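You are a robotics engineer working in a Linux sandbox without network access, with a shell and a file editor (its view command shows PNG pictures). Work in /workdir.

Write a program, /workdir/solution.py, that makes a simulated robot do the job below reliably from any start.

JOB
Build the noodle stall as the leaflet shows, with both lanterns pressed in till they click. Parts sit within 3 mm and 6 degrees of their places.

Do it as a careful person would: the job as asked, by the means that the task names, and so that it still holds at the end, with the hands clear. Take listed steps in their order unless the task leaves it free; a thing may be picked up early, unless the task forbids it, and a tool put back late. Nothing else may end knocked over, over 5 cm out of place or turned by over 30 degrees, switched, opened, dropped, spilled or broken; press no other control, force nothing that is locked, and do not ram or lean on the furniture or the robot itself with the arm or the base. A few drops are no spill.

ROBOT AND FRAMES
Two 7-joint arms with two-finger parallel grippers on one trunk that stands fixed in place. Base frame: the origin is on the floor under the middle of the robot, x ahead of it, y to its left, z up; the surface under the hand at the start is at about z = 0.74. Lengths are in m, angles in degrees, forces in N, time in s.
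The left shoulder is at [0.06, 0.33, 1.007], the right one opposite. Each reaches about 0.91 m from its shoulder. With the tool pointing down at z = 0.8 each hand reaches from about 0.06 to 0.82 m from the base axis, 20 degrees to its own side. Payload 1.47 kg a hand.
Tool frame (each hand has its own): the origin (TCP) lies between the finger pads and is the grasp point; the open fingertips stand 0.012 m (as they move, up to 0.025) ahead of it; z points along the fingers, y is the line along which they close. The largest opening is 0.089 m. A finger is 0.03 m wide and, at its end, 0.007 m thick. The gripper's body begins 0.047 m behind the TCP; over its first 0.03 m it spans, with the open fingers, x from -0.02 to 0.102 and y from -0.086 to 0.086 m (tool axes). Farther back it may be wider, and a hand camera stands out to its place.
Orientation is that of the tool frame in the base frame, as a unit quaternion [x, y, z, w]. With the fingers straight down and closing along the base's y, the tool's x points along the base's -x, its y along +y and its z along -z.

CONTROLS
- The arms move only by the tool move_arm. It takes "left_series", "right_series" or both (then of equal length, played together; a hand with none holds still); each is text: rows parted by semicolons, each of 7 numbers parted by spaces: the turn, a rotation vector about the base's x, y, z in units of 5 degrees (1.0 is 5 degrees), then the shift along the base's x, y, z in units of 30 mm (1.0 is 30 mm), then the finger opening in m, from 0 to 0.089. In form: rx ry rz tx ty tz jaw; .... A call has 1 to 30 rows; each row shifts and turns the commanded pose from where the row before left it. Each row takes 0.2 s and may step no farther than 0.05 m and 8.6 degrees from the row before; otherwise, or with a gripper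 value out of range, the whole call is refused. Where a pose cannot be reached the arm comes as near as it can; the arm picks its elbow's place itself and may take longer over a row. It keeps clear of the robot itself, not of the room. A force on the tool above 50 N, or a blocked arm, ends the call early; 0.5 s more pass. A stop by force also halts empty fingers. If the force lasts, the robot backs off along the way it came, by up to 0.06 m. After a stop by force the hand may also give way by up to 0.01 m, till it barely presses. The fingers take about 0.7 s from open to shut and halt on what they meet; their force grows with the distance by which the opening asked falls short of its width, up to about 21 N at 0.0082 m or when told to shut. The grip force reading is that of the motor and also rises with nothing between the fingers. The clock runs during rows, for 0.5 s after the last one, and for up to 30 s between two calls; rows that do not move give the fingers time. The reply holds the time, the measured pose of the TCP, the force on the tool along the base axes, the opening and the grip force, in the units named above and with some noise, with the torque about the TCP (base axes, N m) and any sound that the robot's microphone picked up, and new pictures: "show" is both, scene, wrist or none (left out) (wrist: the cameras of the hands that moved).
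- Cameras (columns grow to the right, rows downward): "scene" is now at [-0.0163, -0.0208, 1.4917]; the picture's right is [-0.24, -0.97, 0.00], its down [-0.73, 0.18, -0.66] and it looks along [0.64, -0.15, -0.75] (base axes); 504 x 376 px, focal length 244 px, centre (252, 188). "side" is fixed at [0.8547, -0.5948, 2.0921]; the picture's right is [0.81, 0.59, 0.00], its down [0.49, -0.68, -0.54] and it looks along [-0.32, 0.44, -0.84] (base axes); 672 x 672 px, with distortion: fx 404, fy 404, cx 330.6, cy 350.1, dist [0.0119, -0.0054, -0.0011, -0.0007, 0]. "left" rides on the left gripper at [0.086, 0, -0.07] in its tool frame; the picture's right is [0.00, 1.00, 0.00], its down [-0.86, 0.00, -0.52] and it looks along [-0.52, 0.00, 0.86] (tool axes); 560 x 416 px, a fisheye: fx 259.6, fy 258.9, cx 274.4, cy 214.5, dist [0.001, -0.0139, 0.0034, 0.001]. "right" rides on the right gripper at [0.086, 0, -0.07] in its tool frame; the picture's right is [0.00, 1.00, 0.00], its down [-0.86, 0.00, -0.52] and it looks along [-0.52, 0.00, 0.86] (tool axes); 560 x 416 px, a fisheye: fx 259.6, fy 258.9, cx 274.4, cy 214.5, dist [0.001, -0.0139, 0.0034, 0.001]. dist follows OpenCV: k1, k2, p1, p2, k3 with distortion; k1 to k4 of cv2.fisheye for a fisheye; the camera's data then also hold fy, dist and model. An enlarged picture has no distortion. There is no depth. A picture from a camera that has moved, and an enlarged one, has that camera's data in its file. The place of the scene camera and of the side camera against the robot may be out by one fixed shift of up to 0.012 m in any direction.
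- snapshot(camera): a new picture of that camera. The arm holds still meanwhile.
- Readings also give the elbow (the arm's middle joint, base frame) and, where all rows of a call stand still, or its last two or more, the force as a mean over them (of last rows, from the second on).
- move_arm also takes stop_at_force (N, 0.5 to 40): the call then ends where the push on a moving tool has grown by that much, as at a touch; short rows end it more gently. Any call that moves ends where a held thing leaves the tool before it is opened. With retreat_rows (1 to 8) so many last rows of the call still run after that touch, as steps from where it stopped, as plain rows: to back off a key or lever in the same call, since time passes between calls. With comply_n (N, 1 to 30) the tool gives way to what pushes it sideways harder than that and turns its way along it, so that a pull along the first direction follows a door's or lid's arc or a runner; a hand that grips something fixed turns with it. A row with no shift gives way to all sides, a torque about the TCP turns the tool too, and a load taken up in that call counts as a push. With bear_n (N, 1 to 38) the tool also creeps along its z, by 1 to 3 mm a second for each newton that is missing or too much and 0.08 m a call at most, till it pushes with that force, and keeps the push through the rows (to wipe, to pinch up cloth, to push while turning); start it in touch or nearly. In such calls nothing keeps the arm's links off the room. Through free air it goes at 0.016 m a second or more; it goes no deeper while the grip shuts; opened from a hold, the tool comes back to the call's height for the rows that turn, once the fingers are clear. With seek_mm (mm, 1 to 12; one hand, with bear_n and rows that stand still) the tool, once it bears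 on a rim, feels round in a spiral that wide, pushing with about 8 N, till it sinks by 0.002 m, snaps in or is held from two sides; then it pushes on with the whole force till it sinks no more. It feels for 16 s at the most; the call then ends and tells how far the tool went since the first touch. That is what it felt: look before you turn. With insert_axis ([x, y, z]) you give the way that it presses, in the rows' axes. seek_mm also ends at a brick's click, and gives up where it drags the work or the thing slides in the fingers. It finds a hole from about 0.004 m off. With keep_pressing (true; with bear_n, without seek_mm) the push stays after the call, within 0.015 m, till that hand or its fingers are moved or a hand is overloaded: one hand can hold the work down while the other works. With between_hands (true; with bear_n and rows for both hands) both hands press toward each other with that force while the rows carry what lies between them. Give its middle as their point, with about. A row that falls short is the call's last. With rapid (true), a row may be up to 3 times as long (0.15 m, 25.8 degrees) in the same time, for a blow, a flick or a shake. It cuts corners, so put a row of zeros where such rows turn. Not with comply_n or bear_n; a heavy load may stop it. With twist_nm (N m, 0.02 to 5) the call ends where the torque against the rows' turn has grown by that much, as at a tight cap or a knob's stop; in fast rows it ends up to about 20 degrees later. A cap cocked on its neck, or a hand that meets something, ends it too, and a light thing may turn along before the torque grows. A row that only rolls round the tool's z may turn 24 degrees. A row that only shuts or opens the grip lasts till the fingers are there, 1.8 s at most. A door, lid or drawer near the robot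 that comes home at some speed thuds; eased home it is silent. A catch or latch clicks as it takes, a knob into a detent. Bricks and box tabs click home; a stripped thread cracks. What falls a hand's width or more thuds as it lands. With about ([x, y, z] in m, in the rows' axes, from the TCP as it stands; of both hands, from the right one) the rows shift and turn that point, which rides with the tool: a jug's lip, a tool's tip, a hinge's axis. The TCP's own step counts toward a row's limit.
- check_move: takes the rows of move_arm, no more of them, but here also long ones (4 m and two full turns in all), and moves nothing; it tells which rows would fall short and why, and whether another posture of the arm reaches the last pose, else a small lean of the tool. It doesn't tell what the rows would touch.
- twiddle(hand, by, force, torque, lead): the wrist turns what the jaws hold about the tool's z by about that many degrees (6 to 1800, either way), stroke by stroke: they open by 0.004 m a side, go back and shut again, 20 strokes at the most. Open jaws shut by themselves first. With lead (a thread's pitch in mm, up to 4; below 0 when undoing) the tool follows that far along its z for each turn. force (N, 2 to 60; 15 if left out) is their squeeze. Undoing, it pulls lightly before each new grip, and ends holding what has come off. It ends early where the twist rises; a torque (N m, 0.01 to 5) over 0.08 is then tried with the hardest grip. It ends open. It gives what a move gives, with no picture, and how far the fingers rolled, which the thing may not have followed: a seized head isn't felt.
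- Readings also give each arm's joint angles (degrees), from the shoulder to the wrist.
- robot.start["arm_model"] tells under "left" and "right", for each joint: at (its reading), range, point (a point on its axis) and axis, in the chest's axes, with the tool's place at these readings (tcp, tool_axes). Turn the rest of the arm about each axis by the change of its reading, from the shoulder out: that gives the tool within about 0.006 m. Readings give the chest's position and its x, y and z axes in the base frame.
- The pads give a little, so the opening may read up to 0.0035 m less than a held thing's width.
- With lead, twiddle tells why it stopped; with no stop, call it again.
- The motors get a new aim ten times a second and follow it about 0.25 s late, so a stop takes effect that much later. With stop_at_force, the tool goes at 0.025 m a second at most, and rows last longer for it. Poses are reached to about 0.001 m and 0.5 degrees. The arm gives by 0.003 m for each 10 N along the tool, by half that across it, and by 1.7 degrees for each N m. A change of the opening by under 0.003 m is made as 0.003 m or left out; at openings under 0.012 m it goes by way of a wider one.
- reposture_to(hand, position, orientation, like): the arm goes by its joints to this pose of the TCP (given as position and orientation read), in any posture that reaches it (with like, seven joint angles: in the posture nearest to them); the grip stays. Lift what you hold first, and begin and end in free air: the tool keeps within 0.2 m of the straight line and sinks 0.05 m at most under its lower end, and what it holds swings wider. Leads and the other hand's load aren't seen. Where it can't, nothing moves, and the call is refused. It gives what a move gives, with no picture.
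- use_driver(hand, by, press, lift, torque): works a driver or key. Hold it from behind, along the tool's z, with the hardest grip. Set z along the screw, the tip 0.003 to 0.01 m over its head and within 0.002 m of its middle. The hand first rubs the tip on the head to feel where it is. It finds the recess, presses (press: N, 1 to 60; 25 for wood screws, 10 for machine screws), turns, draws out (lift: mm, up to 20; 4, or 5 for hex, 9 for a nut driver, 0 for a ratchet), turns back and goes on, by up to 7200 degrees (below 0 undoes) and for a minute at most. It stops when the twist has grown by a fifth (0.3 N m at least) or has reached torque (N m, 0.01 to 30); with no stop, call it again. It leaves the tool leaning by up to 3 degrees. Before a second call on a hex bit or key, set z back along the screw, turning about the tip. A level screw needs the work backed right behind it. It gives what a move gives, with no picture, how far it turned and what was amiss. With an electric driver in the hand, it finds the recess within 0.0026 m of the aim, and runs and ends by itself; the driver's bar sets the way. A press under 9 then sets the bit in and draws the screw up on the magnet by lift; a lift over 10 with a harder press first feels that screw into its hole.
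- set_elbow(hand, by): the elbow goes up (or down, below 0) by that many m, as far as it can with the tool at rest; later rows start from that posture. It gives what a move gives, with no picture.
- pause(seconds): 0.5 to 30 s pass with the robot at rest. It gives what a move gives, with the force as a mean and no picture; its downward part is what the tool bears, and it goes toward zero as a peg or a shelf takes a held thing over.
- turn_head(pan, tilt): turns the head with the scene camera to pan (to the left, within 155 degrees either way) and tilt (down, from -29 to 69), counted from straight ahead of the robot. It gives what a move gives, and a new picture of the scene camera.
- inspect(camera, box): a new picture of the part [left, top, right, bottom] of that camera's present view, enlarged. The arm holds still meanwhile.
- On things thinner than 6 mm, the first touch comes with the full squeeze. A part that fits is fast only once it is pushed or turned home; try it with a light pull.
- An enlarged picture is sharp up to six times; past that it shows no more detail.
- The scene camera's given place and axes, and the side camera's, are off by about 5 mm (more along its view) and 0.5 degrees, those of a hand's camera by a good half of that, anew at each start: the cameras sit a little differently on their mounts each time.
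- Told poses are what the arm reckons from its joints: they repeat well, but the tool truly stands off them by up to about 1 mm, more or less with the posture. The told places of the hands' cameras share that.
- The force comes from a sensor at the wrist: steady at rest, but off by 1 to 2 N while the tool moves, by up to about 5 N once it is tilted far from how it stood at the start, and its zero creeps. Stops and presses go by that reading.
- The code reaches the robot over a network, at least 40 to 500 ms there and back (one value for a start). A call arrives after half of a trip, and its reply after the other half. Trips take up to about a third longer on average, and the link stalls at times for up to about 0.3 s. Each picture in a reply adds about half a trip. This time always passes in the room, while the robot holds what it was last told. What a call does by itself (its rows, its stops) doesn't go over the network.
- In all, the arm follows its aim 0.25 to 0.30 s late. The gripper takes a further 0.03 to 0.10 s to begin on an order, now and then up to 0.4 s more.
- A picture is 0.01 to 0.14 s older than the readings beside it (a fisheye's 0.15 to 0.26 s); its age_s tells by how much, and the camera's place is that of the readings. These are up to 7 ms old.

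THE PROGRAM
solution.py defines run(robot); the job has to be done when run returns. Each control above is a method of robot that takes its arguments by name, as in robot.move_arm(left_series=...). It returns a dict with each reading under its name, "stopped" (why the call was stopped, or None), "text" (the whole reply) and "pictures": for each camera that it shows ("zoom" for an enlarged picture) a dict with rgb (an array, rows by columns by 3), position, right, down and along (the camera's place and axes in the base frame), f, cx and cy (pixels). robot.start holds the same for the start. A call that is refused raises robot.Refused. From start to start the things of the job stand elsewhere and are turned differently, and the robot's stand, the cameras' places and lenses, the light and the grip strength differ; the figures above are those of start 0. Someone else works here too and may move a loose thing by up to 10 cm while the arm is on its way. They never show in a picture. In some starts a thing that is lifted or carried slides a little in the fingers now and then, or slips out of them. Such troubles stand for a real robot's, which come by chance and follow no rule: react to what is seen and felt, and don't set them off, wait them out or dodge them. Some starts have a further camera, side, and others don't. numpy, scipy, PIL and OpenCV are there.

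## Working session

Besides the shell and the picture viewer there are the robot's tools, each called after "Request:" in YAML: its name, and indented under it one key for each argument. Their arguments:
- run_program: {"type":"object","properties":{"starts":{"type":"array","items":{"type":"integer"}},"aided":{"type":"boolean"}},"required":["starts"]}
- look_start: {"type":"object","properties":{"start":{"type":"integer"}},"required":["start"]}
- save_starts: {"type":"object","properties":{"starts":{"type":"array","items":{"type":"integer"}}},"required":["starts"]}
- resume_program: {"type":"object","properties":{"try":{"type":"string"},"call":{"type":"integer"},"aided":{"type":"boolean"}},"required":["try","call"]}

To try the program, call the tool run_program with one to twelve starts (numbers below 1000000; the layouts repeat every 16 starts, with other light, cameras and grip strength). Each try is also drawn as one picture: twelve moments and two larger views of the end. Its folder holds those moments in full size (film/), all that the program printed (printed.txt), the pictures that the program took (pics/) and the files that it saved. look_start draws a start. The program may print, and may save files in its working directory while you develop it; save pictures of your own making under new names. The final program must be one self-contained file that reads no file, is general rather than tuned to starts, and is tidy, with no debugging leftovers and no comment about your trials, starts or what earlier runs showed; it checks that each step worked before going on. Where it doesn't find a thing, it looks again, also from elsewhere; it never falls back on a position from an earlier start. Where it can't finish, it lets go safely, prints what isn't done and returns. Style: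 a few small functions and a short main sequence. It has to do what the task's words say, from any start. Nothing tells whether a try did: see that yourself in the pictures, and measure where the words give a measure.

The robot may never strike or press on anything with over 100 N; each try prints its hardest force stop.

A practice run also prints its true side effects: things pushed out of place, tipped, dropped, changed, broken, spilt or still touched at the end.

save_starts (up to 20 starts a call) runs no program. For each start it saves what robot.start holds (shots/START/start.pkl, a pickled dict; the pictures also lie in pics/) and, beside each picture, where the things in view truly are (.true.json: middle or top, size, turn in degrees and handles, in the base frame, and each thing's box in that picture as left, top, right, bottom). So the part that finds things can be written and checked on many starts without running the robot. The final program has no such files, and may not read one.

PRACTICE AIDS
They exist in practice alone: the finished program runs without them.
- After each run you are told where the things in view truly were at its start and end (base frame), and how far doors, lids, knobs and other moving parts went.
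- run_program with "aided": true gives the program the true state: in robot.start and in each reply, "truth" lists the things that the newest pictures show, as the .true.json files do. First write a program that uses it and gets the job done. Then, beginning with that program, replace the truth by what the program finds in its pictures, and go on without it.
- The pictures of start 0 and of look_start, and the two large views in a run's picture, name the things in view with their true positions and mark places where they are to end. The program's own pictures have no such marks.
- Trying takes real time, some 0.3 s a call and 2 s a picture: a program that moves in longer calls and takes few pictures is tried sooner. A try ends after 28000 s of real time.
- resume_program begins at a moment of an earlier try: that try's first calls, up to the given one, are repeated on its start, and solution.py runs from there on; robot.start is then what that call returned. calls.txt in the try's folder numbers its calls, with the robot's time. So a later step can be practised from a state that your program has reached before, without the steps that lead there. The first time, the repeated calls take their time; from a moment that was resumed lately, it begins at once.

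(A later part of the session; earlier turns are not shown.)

```bash
cd /workdir; cat src/f_bench.py src/d_arm.py
```

```text
# ---------------------------------------------------------------- the bench

SHOULDER = Kind("shoulder", Shape(lathe(WHITE, (85, -400), (85, 70))), WHITE, downs=())
TABLE_HEIGHT = 740
SPOTS = [(-180, -170, 20), (-180, -420, 20), (80, -420, 20), (80, -170, 20),
         (40, 100, 20), (20, 320, 20), (-180, 320, 20), (-180, 70, 20)]

# How far a pose may be off, in shifts and turns.
TUMBLED = (7, 7, 7, 10, 10, 7)                  # a part that fell
SPOTTED = (3, 3, 3, 4, 4, 5)                    # one that was just found by its colour
RESTING = (4, 4, 1.5, 2, 2, 5)                  # one that was seen from afar
STEADY = (1, 1, 0.7, 0.7, 0.7, 1)               # one that stands in a known place
HELD = (2, 0.7, 2, 1.5, 3, 1.5)                 # one in the hand, along the tool's axes
SLID = np.array((7, 0.7, 7, 1.5, 10, 1.5))      # one that slid in the fingers
TIED = (2, 2, 1.5, 0.1, 0.1, 0.3)               # the base, since a camera last saw it


class Bench:
    """What the robot knows of its bench, and its means of looking and moving there."""

    def __init__(self, robot):
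        self.head, self.arms, self.busy = Head(robot), [Arm(robot, "right"), Arm(robot, "left")], None
        self.base, self.leaflet, self.parts = Thing(BASE), Thing(LEAFLET), [Thing(kind) for kind, _ in PACKED]

    def things(self, *without):
        """Everything whose place is known, but for these."""
        fixed = [Thing(SHOULDER, pose(arm.shoulder)) for arm in self.arms] + [Thing(BENCH, self.base.T)]
        fixed += [arm.hand() for arm in self.arms if arm.load and arm.load not in without]
        return [t for t in fixed + [self.base, self.leaflet] + self.parts if t.T is not None and t not in without]

    def ground(self, *without):
        return Ground(self.things(*without), self.base.T[2, 3] + TABLE_TOP)

    def floor(self, points, level=None):
        """The height of the table, mat or base under these points (NaN off the table); the mat's for None."""
        if level:
            return level if points is None else np.where(norm(points[:, :2], axis=1) < 1000, level, np.nan)
        if points is None:
            return self.base.T[2, 3] + MAT_TOP
        x, y, _ = carry(inv(self.base.T), points[:, :2] @ np.eye(2, 3)).T
        zones = [(abs(x + 20) < 85) & (abs(y) < 100), (abs(x + 75.5) < 163.5) & (abs(y) < 418),
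                 (abs(x - 50) < 335) & (abs(y) < 620) & ((x < 110) | (y > -360))]
        heights = self.base.T[2, 3] + np.select(zones, (0, MAT_TOP, TABLE_TOP), np.nan)
        if self.leaflet.T is not None:
            x, y, _ = carry(inv(self.leaflet.T), points[:, :2] @ np.eye(2, 3) + self.leaflet.T[2, 3] * Z).T
            heights[(x > 0) & (abs(y) < 210)] = np.nan
        return heights

    def headroom(self, arm, T, least):
        """How far over that pose the hand, and what it holds, is in free air."""
        return max(least, self.ground(arm.load).rise(arm, T, arm.outline()))

    def travel(self, arm, T, onward=()):
        """Take the hand, and what it holds, to that pose. The other arm is put out of the way first."""
        if self.busy not in (arm, None):
            self.park(self.busy)
        self.busy = arm
        self.arms.sort(key=lambda other: other is not arm)
        if not self.steer(arm, T, onward):
            self.park(arm)
            self.busy = arm
            if not self.steer(arm, T, onward):
                raise Trouble(f"there is no free way for the {arm.side} arm")

    def steer(self, arm, T, onward=()):
        arm.lift_elbow()
        path = route(arm, T, self.ground(arm.load), arm.outline(), onward)
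        if path and not arm.follow(path):
            raise Trouble(f"the {arm.side} arm did not get through")
        arm.lift_elbow()
        return bool(path)

    def parking(self, arm):
        """A pose out of the other arm's way, from which the hand's camera sees the base."""
        aside = np.clip(arm.shoulder[1], max(-250, self.base.T[1, 3] - 460 - arm.shoulder[1]), 250)
        at = arm.shoulder + (np.sqrt(310 ** 2 - aside ** 2), aside, 220)
        x, y, _ = self.base.hub - at
        return pose(at, np.degrees(np.arctan2(y, x)) * Z) @ pose(turn=-20 * Y) @ DOWN @ pose(200 * Z)

    def park(self, arm):
        arm.jaw = arm.jaw if arm.load else WIDEST_JAW
        if not self.steer(arm, self.parking(arm)):
            arm.move(raised(arm.aim, max(0, self.base.T[2, 3] + 380 - arm.T[2, 3])))
            arm.untwist()
            if not self.steer(arm, self.parking(arm)):
                raise Trouble(f"the {arm.side} arm cannot get out of the way")
        if arm.twisted():
            arm.untwist()
        self.busy = None

    def look_at(self, point, radius, distance=250, slant=22, roll=None, aside=0, arms=None, past=()):
        """Bring a hand camera before the point and picture what lies round it."""
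        arm, T = plan_look(point, arms or self.arms, self.ground(), self.things(*past), distance, slant, roll, aside)
        arm.jaw = LOOKING_JAW
        self.travel(arm, T)
        return arm.look(point + circle(radius, 0))

    def colours(self, view, known):
        """The view's colour names, with TABLE for what is pale beside the mat."""
        names = view.colours(known)
        pale = np.argwhere(np.isin(names, (PALE, WHITE)))
        on_mat = self.floor(view.on_level(pale[:, ::-1], self.floor(None))) > self.floor(None) - 1
        names[tuple(pale[~on_mat].T)] = TABLE
        return names

    def find(self, part, views):
        """Search the pictures for a part whose place is not known. Returns whether it was found."""
        kind, others, ground, fell = part.kind, self.things(part), self.ground(part), part.origin is not None
        colours, best = [self.colours(view, others) for view in views], (1.0, None)
        poses = guesses(kind, kind.rests + kind.leans * (fell and len(views) > 1), views, colours, self.floor)
        likely = [T for T in (part.T, part.origin, *poses) if T is not None and ground.has_room(part.shape, T)]
        trials = [(T, SPOTTED) for T in likely[:10]]
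        for T in poses[:12] if fell else ():
            trials.append((T if ground.has_room(part.shape, T) else ground.lay(part.shape, T), TUMBLED))
        for part.T, spread in trials:
            support = fit(part, views, others, spread)
            support = support if spread is SPOTTED else fit(part, views, others, SPOTTED) - 0.05
            on_table = np.isfinite(self.floor(carry(part.T, part.shape.skin))).mean() > 0.7
            whole = not fell or any(view.shows(view.project(part.corners)).all() for view in views)
            if on_table and whole and support > (0.68 if fell and not kind.round else 0.55):
                fill = colour_fill(part.shape, part.T[None], views, colours)[0]
                best = max(best, (support + fill, part.T), key=first)
        part.T, part.lost = best[1], False
        if part.T is None:
            return False
        if kind is ROOF:
            part.T = max(part.T @ spins((0, 180)), key=lambda T: ribbing(T, views))
        sunk = self.floor(part.hub[None])[0] - part.corners[:, 2].min()
        part.T = raised(part.T, sunk if 0 < sunk < 4 else 0)
        return True

    def search(self, part):
        """Look for a part that is not where it was thought to be: there first, then all over the bench."""
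        spots, looks, views, before = carry(self.base.T, SPOTS), [], [], part.T
        if before is not None:
            last = np.r_[part.hub[:2], spots[0, 2]]
            spots = spots[np.argsort(norm(spots - last, axis=1))]
            looks += product([last], [(0, None), (35, -50), (35, 50)])
        looks += [*zip(spots, cycle([(0, None), (35, None)])), *zip(spots, cycle([(35, -90), (35, 90)]))]
        for spot, (slant, roll) in looks:
            part.T = before
            views.append(self.look_at(spot, 170, 260, slant, roll))
            if self.find(part, views[-3:]):
                return
        raise DeadEnd(f"the {part.kind.name} is not to be seen")

    def watch(self, arm, points):
        """Pictures of these points on the stall from this arm, the other arm and the head, all tied to the base."""
        whole, result = np.r_[carry(self.base.T, PLATE.corners), points], []
        for eye in (*sorted(self.arms, key=lambda other: other is not arm), self.head):
            views = [eye.look(whole)] + ([eye.look(points)] if eye is arm else [])
            for view in views:
                view.screens = [arm.hand()]
            if self.tie(eye, views) or eye is arm:
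                result += views
        return result

    def tie(self, eye, views):
        """Correct a camera's pose by the base, if its pictures show enough of that. Returns whether they do."""
        seen, others = Thing(BASE, self.base.T), self.things(self.base)
        shown = carry(inv(seen.T), visible_edges(seen, views[0], others)[0])[:, :2]
        if not len(shown) or np.ptp(shown, axis=0).min() < 50 or fit(seen, views, others, TIED) < 0.55:
            return False
        change = self.base.T @ inv(seen.T)
        eye.correct(change)
        for view in views:
            view.T = change @ view.T
        return True

    def find_base(self):
        """Find the base with the head camera. If need be, turn the head and take the hands from before it."""
        for pan in (0, -30, 30, 0):
            for T in self.base_guesses(self.head.look())[:4]:
                self.base.T = self.spot_base(self.head.look(carry(T, circle(220, 0))))
                if self.base.T is not None:
                    return
            self.head.turn(pan)
            for arm in self.arms:
                arm.follow(steps_to(arm.aim, pose(arm.shoulder + (320, 0, 60), rotvec(arm.aim)), 20))
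        raise Trouble("the base is not to be seen")

    def base_guesses(self, view):
        return guesses(BASE_ON_MAT, BASE_ON_MAT.rests, [view], [view.colours([])],
                       lambda points: self.floor(points, TABLE_HEIGHT))

    def spot_base(self, view):
        return best_fit(BASE, self.base_guesses(view), [view], (8, 8, 5, 0, 0, 4), 0.6)

    def find_leaflet(self):
        """Clear the arms from before the head camera and find the leaflet, which stands behind the base."""
        for arm in self.arms:
            _, y, z = carry(inv(self.base.T), arm.T[:3, 3])
            arm.move(pose((0, max(0, -450 - y), max(0, 300 - z))) @ arm.aim)
        for arm in self.arms[::-1]:
            self.park(arm)
        view = self.head.look(carry(self.base.T, box(WHITE, 400, 600, -30, 280, 100).corners))
        fit(self.base, [view], [], (4, 4, 4, 0, 0, 2))
        poses = [self.base.T @ pose((x, y, TABLE_TOP), yaw * Z)
                 for x, y, yaw in product((120, 180), (-50, 0, 50, 100), (-4, 4, 12))]
        self.leaflet.T = best_fit(LEAFLET, poses, [view], (25, 20, 2, 0, 1, 5), 0.5)

    def calibrate(self, arm, leading):
        """Find how the hand's camera sits on its mount, and the base's pose, from several sides."""
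        looks = [(30, -125, 0.5), (20, -60, -0.5), (25, 0, 0.5), (48, 60, 0), (30, 125, -0.5)]
        views, before = [], self.base.T
        for slant, roll, aside in looks if arm.roll < 0 else reversed(looks):
            view = self.look_at(carry(self.base.T, -20 * X), 135, 240, slant, roll, aside, [arm], [self.base])
            seen = self.spot_base(view)
            if seen is not None:
                self.base.T = seen if leading else self.base.T
                views.append(view)
        if len(views) < 2:
            raise Trouble(f"the {arm.side} hand's camera does not show the base")
        told, seen = views[0].T, Thing(BASE, self.base.T)
        for _ in range(2):
            fit(seen, views, [], (4, 4, 4, 0.05, 0.05, 1), camera_spread=(3, 3, 3, 0.3, 0.3, 0.3))
        arm.correction = inv(told) @ views[0].T
        if leading:
            change, self.base.T = seen.T @ inv(before), seen.T
            self.head.correct(change)
            if self.leaflet.T is not None:
                self.leaflet.T = change @ self.leaflet.T
        arm.correct(self.base.T @ inv(seen.T))

    def survey(self):
        """Look over the whole bench for the parts."""
        views = [self.look_at(spot, 200, 300) for spot in carry(self.base.T, SPOTS)]
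        if self.leaflet.T is not None:
            fit(self.leaflet, views, self.things(self.leaflet), (12, 8, 0.5, 0, 0.5, 2))
        for part, (_, rack) in zip(self.parts, PACKED):
            part.T = rack and self.base.T @ pose(rack)
        for part in self.parts:
            if part.T is None:
                self.find(part, views)


# ---------------------------------------------------------------- the arms

DOWN = pose(turn=180 * Y)
LOOKING_JAW, WIDEST_JAW = 60, 88
STILL = [0] * 6


def fingertip(opening):
    """How far the fingertips stand ahead of the tool point."""
    return np.sqrt(55 ** 2 - (opening / 2 - 9) ** 2) - 29.9


@lru_cache(None)
def gripper(narrow, wide):
    """The room that the hand takes up, in the tool frame, while it opens from narrow to wide."""
    tip, root, solids = fingertip(narrow), fingertip(wide), []
    for side in PAIR:
        def ring(dx, outer, z):
            outer = min(wide / 2 + outer, 90)
            return oblong(dx, outer - narrow / 2, z, y=side * (outer + narrow / 2) / 2)
        solids += [Solid(BLACK, ring(31, 7, root - 45), ring(31, 7, tip - 3), ring(26, 7, tip)),
                   Solid(BLACK, ring(20, 13, root - 45), ring(20, 13, tip - 10)),
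                   Solid(BLACK, ring(30, 19, root - 55), ring(30, 19, tip - 37)),
                   Solid(BLACK, ring(26, 55, -95), ring(26, 55, tip - 55), ring(26, 30, tip - 44))]
    solids += [Solid(WHITE, oblong(84, 112, -155), oblong(80, 112, -85), oblong(58, 110, -42, x=5)),
               box(BLACK, 30, 50, -122, -78, x=-46), lathe(WHITE, (48, -290), (48, -155)),
               beam(BLACK, 34, (70, -61), (30, -115), (30, -145), (116, -100), (116, -61))]
    return Kind("hand", Shape(*solids), BLACK, downs=())


def steps_to(start, end, length, turn=6):
    """Poses on the straight way to the end, at most this far apart."""
    shift, about = end[:3, 3] - start[:3, 3], rotvec(end @ inv(start))
    count = int(max(norm(shift) / length, norm(about) / turn)) + 1
    shares = np.arange(1, count + 1)[:, None] / count
    return list(pose(start[:3, 3] + shares * shift, shares * about) @ pose(turn=rotvec(start)))


class Arm:
    """One arm with its gripper and camera. aim is the pose it was last told, T the pose it reports."""

    def __init__(self, robot, side):
        self.robot, self.side, self.load, self.drift = robot, side, None, np.eye(4)
        joints = robot.start["arm_model"][side]
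        self.shoulder = (np.array(robot.start["chest position"]) + joints["point"][1]) * 1000
        self.roll_sign = np.sign(np.dot(joints["axis"][6], joints["tool_axes"][2]))
        self.turn_sign = np.sign(joints["axis"][0][2])
        self.read(robot.start)
        self.aim, self.jaw, self.bias = self.T, self.width, self.force
        self.lens = robot.start["pictures"][side]
        self.mount, self.correction = inv(self.T) @ camera_pose(self.lens), np.eye(4)

    def read(self, reply):
        def value(name):
            return np.array(reply[f"{self.side}_{name}"], float)
        turn = Rotation.from_quat(value("orientation")).as_rotvec(degrees=True)
        self.T = self.drift @ pose(value("position") * 1000, turn)
        self.width, self.force = float(value("gripper_width")) * 1000, value("contact_force")
        self.elbow, self.joints = value("elbow") * 1000, value("joint angles")
        self.roll = self.roll_sign * self.joints[6]
        self.stopped, self.text = reply["stopped"], reply["text"]
        if self.load:
            self.load.T = self.T @ self.hold

    def posture(self, T):
        """With the elbow up: the strain of these tool poses (inf: out of reach), the roll, wrist and elbow."""
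        axis = T[..., :3, 2]
        flange = T[..., :3, 3] - 247 * axis
        forearm = unit(flange - self.shoulder)
        for _ in range(5):
            offset = unit(forearm - dot(forearm, axis)[..., None] * axis)
            wrist = flange - 76 * offset
            out, reach = unit(wrist - self.shoulder), norm(wrist - self.shoulder, axis=-1)
            up = unit(Z - out[..., 2:] * out)
            bend = np.arccos(((reach ** 2 + 351 ** 2 - 298 ** 2) / (702 * reach)).clip(-1, 1))[..., None]
            forearm = np.cos(bend + 0.22) * out - np.sin(bend + 0.22) * up
        roll = np.degrees(np.arctan2(-dot(offset, T[..., :3, 1]), dot(offset, T[..., :3, 0])))
        twist = angle(np.cross(axis, forearm), np.cross(out, up))
        limits = [(reach - 590) / 48, (310 - reach) / 48, (210 - norm((wrist - self.shoulder)[..., :2], axis=-1)) / 80,
                  (280 - norm(wrist - self.shoulder * (1, -1, 1), axis=-1)) / 100, (twist - 75) / 40,
                  (45 - angle(forearm, axis)) / 20, (angle(forearm, axis) - 130) / 22]
        strain = sum(np.where(limit > 1, np.inf, 2 * limit.clip(0) ** 2) for limit in limits)
        return strain, roll, wrist, wrist - 351 * (np.cos(bend) * out - np.sin(bend) * up)

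    def strain(self, T):
        strain, roll = self.posture(T)[:2]
        return strain + np.interp(np.abs(roll), (120, 140, 160, 172), (0, 0.3, 1, 6), right=np.inf)

    def hand(self):
        return Thing(gripper(round(self.width), round(self.width)), self.T)

    def outline(self):
        """Points on the hand and on what it holds, in the tool frame."""
        width = round(self.width if self.load else self.jaw)
        points = gripper(width, width).shape.outline
        return np.r_[points, carry(self.hold, self.load.shape.outline)] if self.load else points

    def rows(self, path):
        poses = np.array([self.aim, *path])
        return np.c_[rotvec(poses[1:] @ inv(poses[:-1])) / 5, np.diff(poses[:, :3, 3], axis=0) / 30]

    def series(self, rows):
        lines = (" ".join(f"{value:.5f}" for value in [*row, self.jaw / 1000]) for row in rows)
        return {f"{self.side}_series": "; ".join(lines)}

    def reaches(self, path):
        try:
            return "short" not in self.robot.check_move(**self.series(self.rows(path)))["text"]
        except self.robot.Refused:
            return False

    def send(self, rows, **options):
        self.read(self.robot.move_arm(**self.series(rows), **options))
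        if self.load and self.width < (self.span + self.jaw) / 2:
            part, self.load, self.aim = self.load, None, self.T
            part.lost = True
            raise Trouble(f"the {part.kind.name} slipped out of the fingers")

    def play(self, poses, **options):
        """Run through the poses in one call. Returns how far from the last one the tool ends (inf: it was stopped)."""
        self.send([*self.rows(poses), STILL], **options)
        offset = inv(poses[-1]) @ self.T
        off = np.inf if self.stopped else max(norm(offset[:3, 3]), 2 * norm(rotvec(offset)))
        self.aim = self.T if self.stopped or off > 1.8 and not options else poses[-1]
        return off

    def follow(self, path, **options):
        """Run through the poses, one a row, and let a lagging arm catch up. Returns whether it got to the end."""
        while path:
            path = steps_to(self.aim, path[0], 40, 8) + path[1:]
            poses, path = path[:29], path[29:]
            off = self.play(poses, **options)
            if 10 < off < 60 and not options and norm(self.force) < 10:
                off = self.play(steps_to(self.aim, poses[-1], 10))
            if off > 10:
                return False
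        return True

    def move(self, T, length=20):
        if not self.follow(steps_to(self.aim, T, length)):
            raise Trouble(f"the {self.side} arm did not get through")

    def settle(self, T, within=0.35):
        """Move to the pose and take out what the readings say is left over."""
        self.move(T, 8)
        for _ in range(3):
            offset = inv(T) @ self.T
            if norm((self.T - T)[:2, 3]) < within and norm(rotvec(offset)) < within:
                break
            self.move(self.aim @ inv(offset), 8)
        self.bias = self.force

    def lower(self, distance, force, length, way=-Z):
        """Go straight down, or that way, until something resists. Returns whether anything did."""
        start, before = self.aim, self.T
        if self.follow(steps_to(start, pose(distance * way) @ start, length), stop_at_force=force):
            return False
        self.aim = pose(dot((self.T - before)[:3, 3], way) * way) @ start
        return True

    def descend(self, T, length):
        """Move over the pose and go down to it, unless something resists. Returns whether it got there."""
        height = max(self.aim[2, 3] - T[2, 3], 0)
        self.move(raised(T, height), 8)
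        return not self.lower(height, 6, length)

    def relax(self):
        """Give way until nothing pushes on the tool."""
        for _ in range(4):
            push = self.force - self.bias
            if norm(push) > 1.6:
                self.send([np.r_[0, 0, 0, push * 0.4 / 30], STILL])
        self.aim = self.T

    def press(self, force):
        """Push down with this force while giving way to the sides. Returns whether something clicked."""
        self.send([STILL] * 8, bear_n=force, comply_n=1.5, insert_axis=[0, 0, -1])
        clicked = "snap" in self.text or "click" in self.text
        self.relax()
        return clicked

    def seek(self, radius, force):
        """Feel round for the hole under what the hand holds, and push it down there."""
        self.send([STILL], bear_n=force, seek_mm=radius, insert_axis=[0, 0, -1])
        self.relax()

    def dab(self, distance):
        """Go down very gently. Where something catches, try a little to one side after another."""
        start = self.aim
        for count in range(1, 20):
            if not self.lower(self.aim[2, 3] - start[2, 3] + distance, 1, 1):
                self.move(raised(start, -distance))
                return True
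            aside = carry(spins(137.5 * count), 0.5 * count ** 0.5 * X)
            self.move(raised(pose(aside) @ start, self.aim[2, 3] - start[2, 3] + 1.5))
        return False

    def grip(self, opening):
        self.jaw = opening
        self.send([STILL])

    def lift_elbow(self):
        shortfall = self.posture(self.T)[3][2] - self.elbow[2]
        if shortfall > 20:
            self.read(self.robot.set_elbow(hand=self.side, by=(shortfall - 8) / 1000))
            self.aim = self.T

    def twisted(self):
        return np.abs(self.joints[[0, 2, 4]]).max() > 110 or self.joints[5] < 10

    def untwist(self):
        """Change to a posture that leaves every joint room to turn. The hand must be in free air."""
        T = inv(self.drift) @ self.aim
        x, y, _ = T[:3, 3] - self.shoulder
        like = [40 + self.turn_sign * np.degrees(np.arctan2(y, x)), -35, -35, 125, -20, 80,
                self.roll_sign * self.posture(self.aim)[1]]
        with suppress(self.robot.Refused):
            self.read(self.robot.reposture_to(hand=self.side, position=(T[:3, 3] / 1000).tolist(), like=like,
                                              orientation=Rotation.from_matrix(T[:3, :3]).as_quat().tolist()))
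            self.aim = self.T

    def look(self, points):
        """An enlarged picture that shows these points."""
        local = carry(inv(self.T @ self.mount), points)
        pixels = unit(local[:, :2]) * np.radians(angle(local, Z)).clip(0, 0.8)[:, None] * self.lens["f"]
        picture = enlarge(self.robot, self.side, self.lens, pixels)
        return View(picture, self.drift @ camera_pose(picture) @ self.correction, [self.hand()])

    def correct(self, change):
        """Take it that the arm stands off its readings by this much more."""
        self.drift, self.T, self.aim = change @ self.drift, change @ self.T, change @ self.aim
        if self.load:
            self.load.T = self.T @ self.hold


class Head:
    """The head's camera. drift is how far it stands off its told pose."""

    def __init__(self, robot):
        self.robot, self.lens, self.drift = robot, robot.start["pictures"]["scene"], np.eye(4)

    def turn(self, pan):
        self.lens = self.robot.turn_head(pan=pan, tilt=48)["pictures"]["scene"]

    def look(self, points=None):
        """An enlarged picture that shows these points, or all that there is to see."""
        local = np.array([(-9, -9, 1), (9, 9, 1)]) if points is None else \
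            carry(inv(self.drift @ camera_pose(self.lens)), points)
        picture = enlarge(self.robot, "scene", self.lens, local[:, :2] / local[:, 2:] * self.lens["f"])
        return View(picture, self.drift @ camera_pose(picture))

    def correct(self, change):
        self.drift = change @ self.drift


def enlarge(robot, camera, lens, pixels):
    """The part of a camera's view round these pixels, which are counted from its centre."""
    size, centre = np.array(lens["rgb"].shape[1::-1]), np.array([lens["cx"], lens["cy"]])
    low, high = pixels.min(0) + centre, pixels.max(0) + centre
    half = np.maximum((high - low) / 2 + 10, 48).clip(0, size / 2)
    middle = ((low + high) / 2).clip(half, size - half)
    corners = np.r_[middle - half, middle + half].astype(int).tolist()
    return robot.inspect(camera=camera, box=corners)["pictures"]["zoom"]
```

```bash
cd /workdir; cat src/c_vision.py
```

```text
# ---------------------------------------------------------------- seeing

# Colours as (log red/green, log blue/green).
PALETTE = [(WOOD, 0.35, -0.63), (WOOD, 0.38, -0.85), (BROWN, 0.56, -0.52), (BROWN, 0.85, -0.6),
           (RED, 1.7, -0.3), (BLUE, -0.55, 0.38), (BLUE, -0.25, 0.25), (TEAL, -0.75, -0.1), (TEAL, -0.5, -0.07),
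           (WHITE, 0.05, -0.05), (MAT, -0.09, -0.14), (PALE, 0.2, -0.32)]

# How far it bears out a model's colour (row) that the picture shows another (column).
AGREEMENT = np.where(np.eye(KNOWN + 1), 1.0, -1.0 * np.isin(range(KNOWN + 1), (MAT, PALE)))
AGREEMENT[BLACK, PALE] = AGREEMENT[WOOD, PALE] = -0.5
AGREEMENT[:, TABLE] = AGREEMENT[:, PALE].clip(None, 0)
AGREEMENT[CARD, [WOOD, PALE]], AGREEMENT[PALE, [WHITE, BLACK, TABLE]] = (1, 0.5), (1, 0.7, 0.3)

# What a colour also looks like in bright light, or where it is printed on.
ALIKE = {BROWN: [WOOD], CARD: [WOOD, WHITE], PALE: [WHITE], WHITE: [WOOD, BROWN, BLUE, RED, TEAL]}


def camera_pose(picture):
    T = pose(np.array(picture["position"]) * 1000)
    axes = np.column_stack([picture[axis] for axis in ("right", "down", "along")])
    T[:3, :3] = Rotation.from_matrix(axes).as_matrix()
    return T


class View:
    """An enlarged picture (these have no distortion) with its camera's pose and what hangs before it."""

    def __init__(self, picture, T, screens=()):
        self.rgb, self.T, self.screens = picture["rgb"].astype(np.float32), T, list(screens)
        self.f, self.centre = picture["f"], np.array([picture["cx"], picture["cy"]]) - 0.5
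        self.size = np.array(self.rgb.shape[1::-1])
        self.tones = cv2.GaussianBlur(16 * np.sqrt(self.rgb + 4), (0, 0), 0.8)

    def project(self, points, camera=None):
        local = carry(inv(self.T if camera is None else camera), points)
        return local[..., :2] / np.maximum(local[..., 2:], 1) * self.f + self.centre

    def shows(self, pixels, border=0):
        inside = (pixels >= border) & (pixels <= self.size - 1 - border)
        return inside[..., 0] & inside[..., 1]

    def on_level(self, pixels, z):
        rays = np.c_[(pixels - self.centre) / self.f, np.ones(len(pixels))] @ self.T[:3, :3].T
        return self.T[:3, 3] + rays * (z - self.T[2, 3]) / np.minimum(rays[:, 2:], -0.01)

    @cached_property
    def names(self):
        """Each pixel's colour name."""
        smooth = cv2.GaussianBlur(self.rgb, (0, 0), 1)
        light = np.log(smooth + 6) + 0.35 * (smooth / 255) ** 4
        red, blue = light[..., 0] - light[..., 1], light[..., 2] - light[..., 1]
        nearest = np.argmin([(red - r) ** 2 + (blue - b) ** 2 for _, r, b in PALETTE], 0)
        names = np.array([name for name, _, _ in PALETTE], np.uint8)[nearest]
        bright = smooth.max(2)
        dark = bright < np.maximum(cv2.blur(bright, (25, 25)) * 0.65, np.where(names == WHITE, 70, 28))
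        names[dark & np.isin(names, (WHITE, MAT, PALE))] = BLACK
        names[(bright > 210) & (names == BROWN)] = WOOD
        return names

    def colours(self, known):
        """The colour names, with KNOWN where a known thing stands that is not the mat."""
        mask = np.zeros_like(self.names)
        for thing in known + self.screens:
            for solid in thing.shape.solids:
                corners = carry(thing.T, solid.corners)
                corners = corners[dot(corners - self.T[:3, 3], self.T[:3, 2]) > 15]
                if len(corners) and solid.colour != MAT:
                    hull = cv2.convexHull(self.project(corners).round().astype(np.int32))
                    alike = np.isin(self.names, (solid.colour, BLACK, PALE, *ALIKE.get(solid.colour, ())))
                    mask |= cv2.polylines(cv2.fillConvexPoly(0 * mask, hull, 1), [hull], True, 1, 4) & alike
        return np.where(mask, KNOWN, self.names)

    def contrast(self, pixels, normals, reach):
        """The strength of edges across each normal, from -reach to reach pixels."""
        line = pixels[:, None] + np.arange(-reach - 1, reach + 2)[:, None] * normals[:, None]
        aside = normals[:, None, ::-1] * (1.5, -1.5)
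        tones = sum(cv2.remap(self.tones, (line + k * aside).astype(np.float32), None, cv2.INTER_LINEAR,
                              borderMode=cv2.BORDER_REPLICATE) for k in (-1, 0, 1))
        return norm(tones[:, 2:] - tones[:, :-2], axis=2) / 6


def hidden(points, eye, things):
    """Which points these things hide from the eye."""
    result = np.zeros(len(points), bool)
    for thing in things:
        local, origin = carry(inv(thing.T), points), carry(inv(thing.T), eye)
        rays = unit(local - origin)
        for solid in thing.shape.solids:
            near = ~result & (norm(np.cross(rays, solid.centre - origin), axis=1) < solid.radius)
            if near.any() and solid.depth(origin) < 0:
                result[near] = solid.hides(local[near], origin)
    return result


def visible_edges(thing, view, others):
    """Points on the thing's edges that the view should show, and the edges' normals in the picture."""
    edges, eye = thing.shape.edges, carry(inv(thing.T), view.T[:3, 3])
    facing = dot(edges[:, 2:], unit(eye - edges[:, :1]))
    drawn = (facing.prod(1) < 0) | (facing.max(1) > 0.2) & (dot(edges[:, 2], edges[:, 3]) < 0.85)
    points, ways = along_edges(edges[drawn], 4 * norm(eye - thing.kind.hub) / view.f)
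    points, ahead = carry(thing.T, points), carry(thing.T, points + ways)
    keep = view.shows(view.project(points), 5)
    keep[keep] = ~hidden(points[keep], view.T[:3, 3], [thing] + others + view.screens)
    return points[keep], unit(view.project(ahead[keep]) - view.project(points[keep]))[:, ::-1] * (1, -1)


def nearest_edges(contrast, expected, window):
    """For each row of contrast: the offset of the edge that suits the expected one, and its strength."""
    before, peak, after = contrast[:, :-2], contrast[:, 1:-1], contrast[:, 2:]
    offsets = np.arange(peak.shape[1]) - peak.shape[1] // 2
    offsets = offsets + (0.5 * (before - after) / np.minimum(before - 2 * peak + after, -1e-6)).clip(-1, 1)
    strength = np.where((peak >= before) & (peak > after) & (peak > 2), peak / (peak + 4), 0)
    best = np.argmax(strength * np.exp(-0.5 * ((offsets - expected[:, None]) / window) ** 2), 1)
    rows = np.arange(len(best))
    return offsets[rows, best], strength[rows, best]


def best_match(contrast, jacobian, weights, spread):
    """The step within the spread that lays the most model points on edges."""
    rng, step = np.random.default_rng(0), np.zeros(len(spread))
    chosen = np.searchsorted(np.cumsum(weights), np.linspace(0, weights.sum(), 300, endpoint=False))
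    strength, jacobian = (contrast / (contrast + 6))[chosen].astype(np.float32), jacobian[chosen]
    reach = strength.shape[1] // 2
    for share, blur in ((1, 2.5), (0.35, 1.5), (0.12, 0.7)):
        smooth = cv2.GaussianBlur(strength, (0, 1), blur)
        trials = step + rng.normal(size=(3000, len(spread))) * spread * share * rng.uniform(0.1, 1.3, (3000, 1))
        columns = (trials @ jacobian.T + reach).round().clip(0, 2 * reach).astype(int)
        scores = smooth[np.arange(len(smooth)), columns].mean(1) - 0.004 * ((trials / spread) ** 2).sum(1)
        step = trials[np.argmax(scores)]
    return step


def fit(thing, views, others, spread, axes=np.eye(4), camera_spread=(0,) * 6):
    """Move the thing until its edges lie on the pictures' edges; return the share of them that do.

    spread says how far its pose may be off, in shifts along and turns about the given axes.
    With camera_spread, one correction to the views' cameras is found and applied as well.
    """
    frame = pose(thing.hub, rotvec(axes))
    spread = np.r_[spread, camera_spread].astype(float)
    basis, spread = np.eye(12)[spread > 0], spread[spread > 0]
    total = np.zeros(len(spread))

    def motions(step):
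        twist = step @ basis
        return frame @ pose(twist[:3], twist[3:6]) @ inv(frame), pose(twist[6:9], twist[9:])

    nudges = [motions(step) for step in 0.1 * np.eye(len(spread))]
    for reach in (45, 8, 6):
        jacobian, contrast = [], []
        for view in views:
            points, normals = visible_edges(thing, view, others)
            if len(points):
                pixels = view.project(points)
                jacobian.append(np.column_stack([dot(view.project(carry(move, points), view.T @ camera) - pixels,
                                                     normals) * 10 for move, camera in nudges]))
                contrast.append(view.contrast(pixels, normals, reach))
        if sum(map(len, contrast)) < 15:
            return 0.0
        weights = np.concatenate([np.full(len(rows), min(1, 100 / len(rows))) for rows in contrast])
        jacobian, contrast = np.concatenate(jacobian), np.concatenate(contrast)
        step = best_match(contrast, jacobian, weights, spread) if reach > 8 else 0 * total
        for window in (3, 2, 1.5, 1, 1):
            offsets, strength = nearest_edges(contrast, jacobian @ step, window)
            weighted = jacobian.T * strength / (1 + ((offsets - jacobian @ step) / (0.6 * window)) ** 2) ** 2
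            step = np.linalg.solve(weighted @ jacobian + np.diag(spread ** -2),
                                   weighted @ offsets - total / spread ** 2)
        move, camera = motions(step)
        total, thing.T = total + step, move @ thing.T
        for view in views:
            view.T = view.T @ camera
    return np.average((strength > 0) & (np.abs(offsets - jacobian @ step) < 1.2), weights=weights)


def measure(thing, views, others, spreads, axes=np.eye(4), rivals=()):
    """Fit within the first spread. A wider one, or a rival pose and spread, counts only if it does clearly better."""
    trials, best = [(thing.T, spread, 0.07 * bool(rank)) for rank, spread in enumerate(spreads)], (-1, thing.T)
    for start, spread, handicap in trials + [(*rival, 0.14) for rival in rivals]:
        if best[0] < 0.78:
            thing.T = start
            fit(thing, views[-2:] if handicap else views, others, spread, axes)
            best = max(best, (fit(thing, views, others, spreads[0], axes) - handicap, thing.T), key=first)
    thing.T = best[1]
    return best[0]


def colour_fill(shape, poses, views, colours, stride=1):
    """For each pose, how well the pictures' colours bear the shape out and end where it ends, from -1 to 1."""
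    gain, weight = np.zeros(len(poses)), np.full(len(poses), 10 / stride)
    for view, names in zip(views, colours):
        cameras = inv(poses) @ view.T
        pixels = view.project(shape.skin[::stride], cameras)
        facing = (unit(cameras[:, :3, 3] - shape.skin.mean(0)) @ shape.normals[::stride].T).clip(0) * view.shows(pixels)
        seen, around = (cv2.remap(names, places.astype(np.float32), None, cv2.INTER_NEAREST, borderValue=KNOWN)
                        for places in (pixels, 2 * pixels - pixels.mean(1, keepdims=True)))
        own = shape.colours[::stride]
        gain += dot(facing, AGREEMENT[own, seen] - 0.5 * AGREEMENT[own, around].clip(0))
        weight += dot(facing, np.where(seen == KNOWN, 0.3, 1))
    return gain / weight


def patch_pixels(names, colour, widest):
    """Pixels in patches of that colour, or those colours, that are no more than so many pixels wide."""
    fitting = np.zeros(names.shape, bool)
    for name in np.atleast_1d(colour):
        _, labels, sizes, _ = cv2.connectedComponentsWithStats((names == name).astype(np.uint8))
        fitting |= (sizes[:, 2:4].max(1) < widest)[labels] & (labels > 0)
    return np.argwhere(cv2.erode(fitting.astype(np.uint8), np.ones((3, 3))))[::2, ::-1]


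def guesses(kind, rests, views, colours, floor):
    """Likely poses of a loose thing that lies in one of these ways, best first.

    floor gives the height under points (NaN: not there).
    """
    rng, found, size = np.random.default_rng(0), [], np.ptp(kind.shape.corners, axis=0).max()
    grid = size / 12 + 3
    patches = [patch_pixels(names, kind.colour, 2.5 * size * view.f / (view.T[2, 3] - floor(None)))
               for view, names in zip(views, colours)]

    def placed(rest, places):
        at = np.c_[places[:, :2], np.nan_to_num(floor(places), nan=floor(None))]
        return pose(at, places[:, 2:] * Z) @ rest

    def best_of(rest, trials, stride):
        """Of each row of trial places (x, y, yaw) the best, and its fill."""
        places = trials.reshape(-1, 3)
        fills = colour_fill(kind.shape, placed(rest, places), views, colours, stride) - np.isnan(floor(places))
        fills = fills.reshape(len(trials), -1)
        return trials[np.arange(len(trials)), fills.argmax(1)], fills.max(1)

    def improved(rest, places, share, count, stride):
        steps = rng.normal(size=(len(places), count, 3)) * (grid, grid, 12) * share * (np.arange(count) > 0)[:, None]
        return best_of(rest, places[:, None] + steps, stride)

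    for rest in rests:
        height = floor(None) + carry(rest, kind.middle)[2]
        spots = np.concatenate([view.on_level(pixels, height)[:, :2] for view, pixels in zip(views, patches)])
        cells, counts = np.unique((spots[np.isfinite(floor(spots))] / grid).round(), axis=0, return_counts=True)
        upright = abs(rest[2, 2]) > 0.99
        yaws = [0] if upright and kind.round else range(-90, 90 if upright and not kind.twin else 270, 15)
        cells = cells[np.argsort(-counts)[:20000 // len(yaws)]]
        trials = np.array([[(*cell * grid, yaw) for yaw in yaws] for cell in cells])
        if len(trials):
            places, fills = best_of(rest, trials, 5)
            places, fills = improved(rest, places[np.argsort(-fills)[:250]], 0.5, 30, 5)
            distinct = []
            for _ in range(12):
                distinct.append(places[np.argmax(fills)])
                fills[norm((places - distinct[-1]) / (grid, grid, 30), axis=1) < 1.5] = -2
            places = np.array(distinct)
            for share in (0.5, 0.2):
                places, fills = improved(rest, places, share, 120, 1)
            found += zip(fills, placed(rest, places))
    poses = [T for fill, T in sorted(found, key=first, reverse=True) if fill > 0.1]
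    return [T for i, T in enumerate(poses)
            if all(norm(carry(T - other, kind.shape.corners), axis=1).max() > grid for other in poses[:i])]


def ribbing(T, views):
    """How plainly the pictures show rows of tiles on the front slope of a roof in this pose."""
    points = carry(T, [(-x, y, 33.8 - 0.42 * x) for x in range(20, 65) for y in (-60, 0, 60)])
    contrasts = []
    for view in views:
        pixels, above = view.project(points), angle(view.T[:3, 3] - points, Z) < 45
        across = unit(view.project(points + T[:3, 0]) - pixels)
        contrasts.append(view.contrast(pixels, across, 0)[above & view.shows(pixels, 5)])
    return np.median(np.r_[np.concatenate(contrasts).ravel(), 0])


def upside_down(thing, view, others):
    """Whether the edges that tell its foot from its top show more plainly the other way up."""
    edges = [visible_edges(Thing(thing.kind, T), view, others) for T in (thing.T, thing.overturned())]
    pixels, strengths = [view.project(points) for points, _ in edges], []
    for own, other, (_, normals) in zip(pixels, pixels[::-1], edges):
        telling = norm(own[:, None] - other, axis=2).min(1) > 3
        contrast = view.contrast(own, normals, 1).max(1)[telling]
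        strengths.append(np.sum(contrast / (contrast + 6)) / (len(contrast) + 1))
    return strengths[1] > strengths[0] + 0.05


def best_fit(kind, poses, views, spread, least):
    """Fit from each of these poses; the best outcome, or None if too few edges bear it out."""
    trials = [Thing(kind, T) for T in poses]
    supports = [fit(trial, views, [], spread) for trial in trials]
    return trials[np.argmax(supports)].T if max(supports, default=0) > least else None
```

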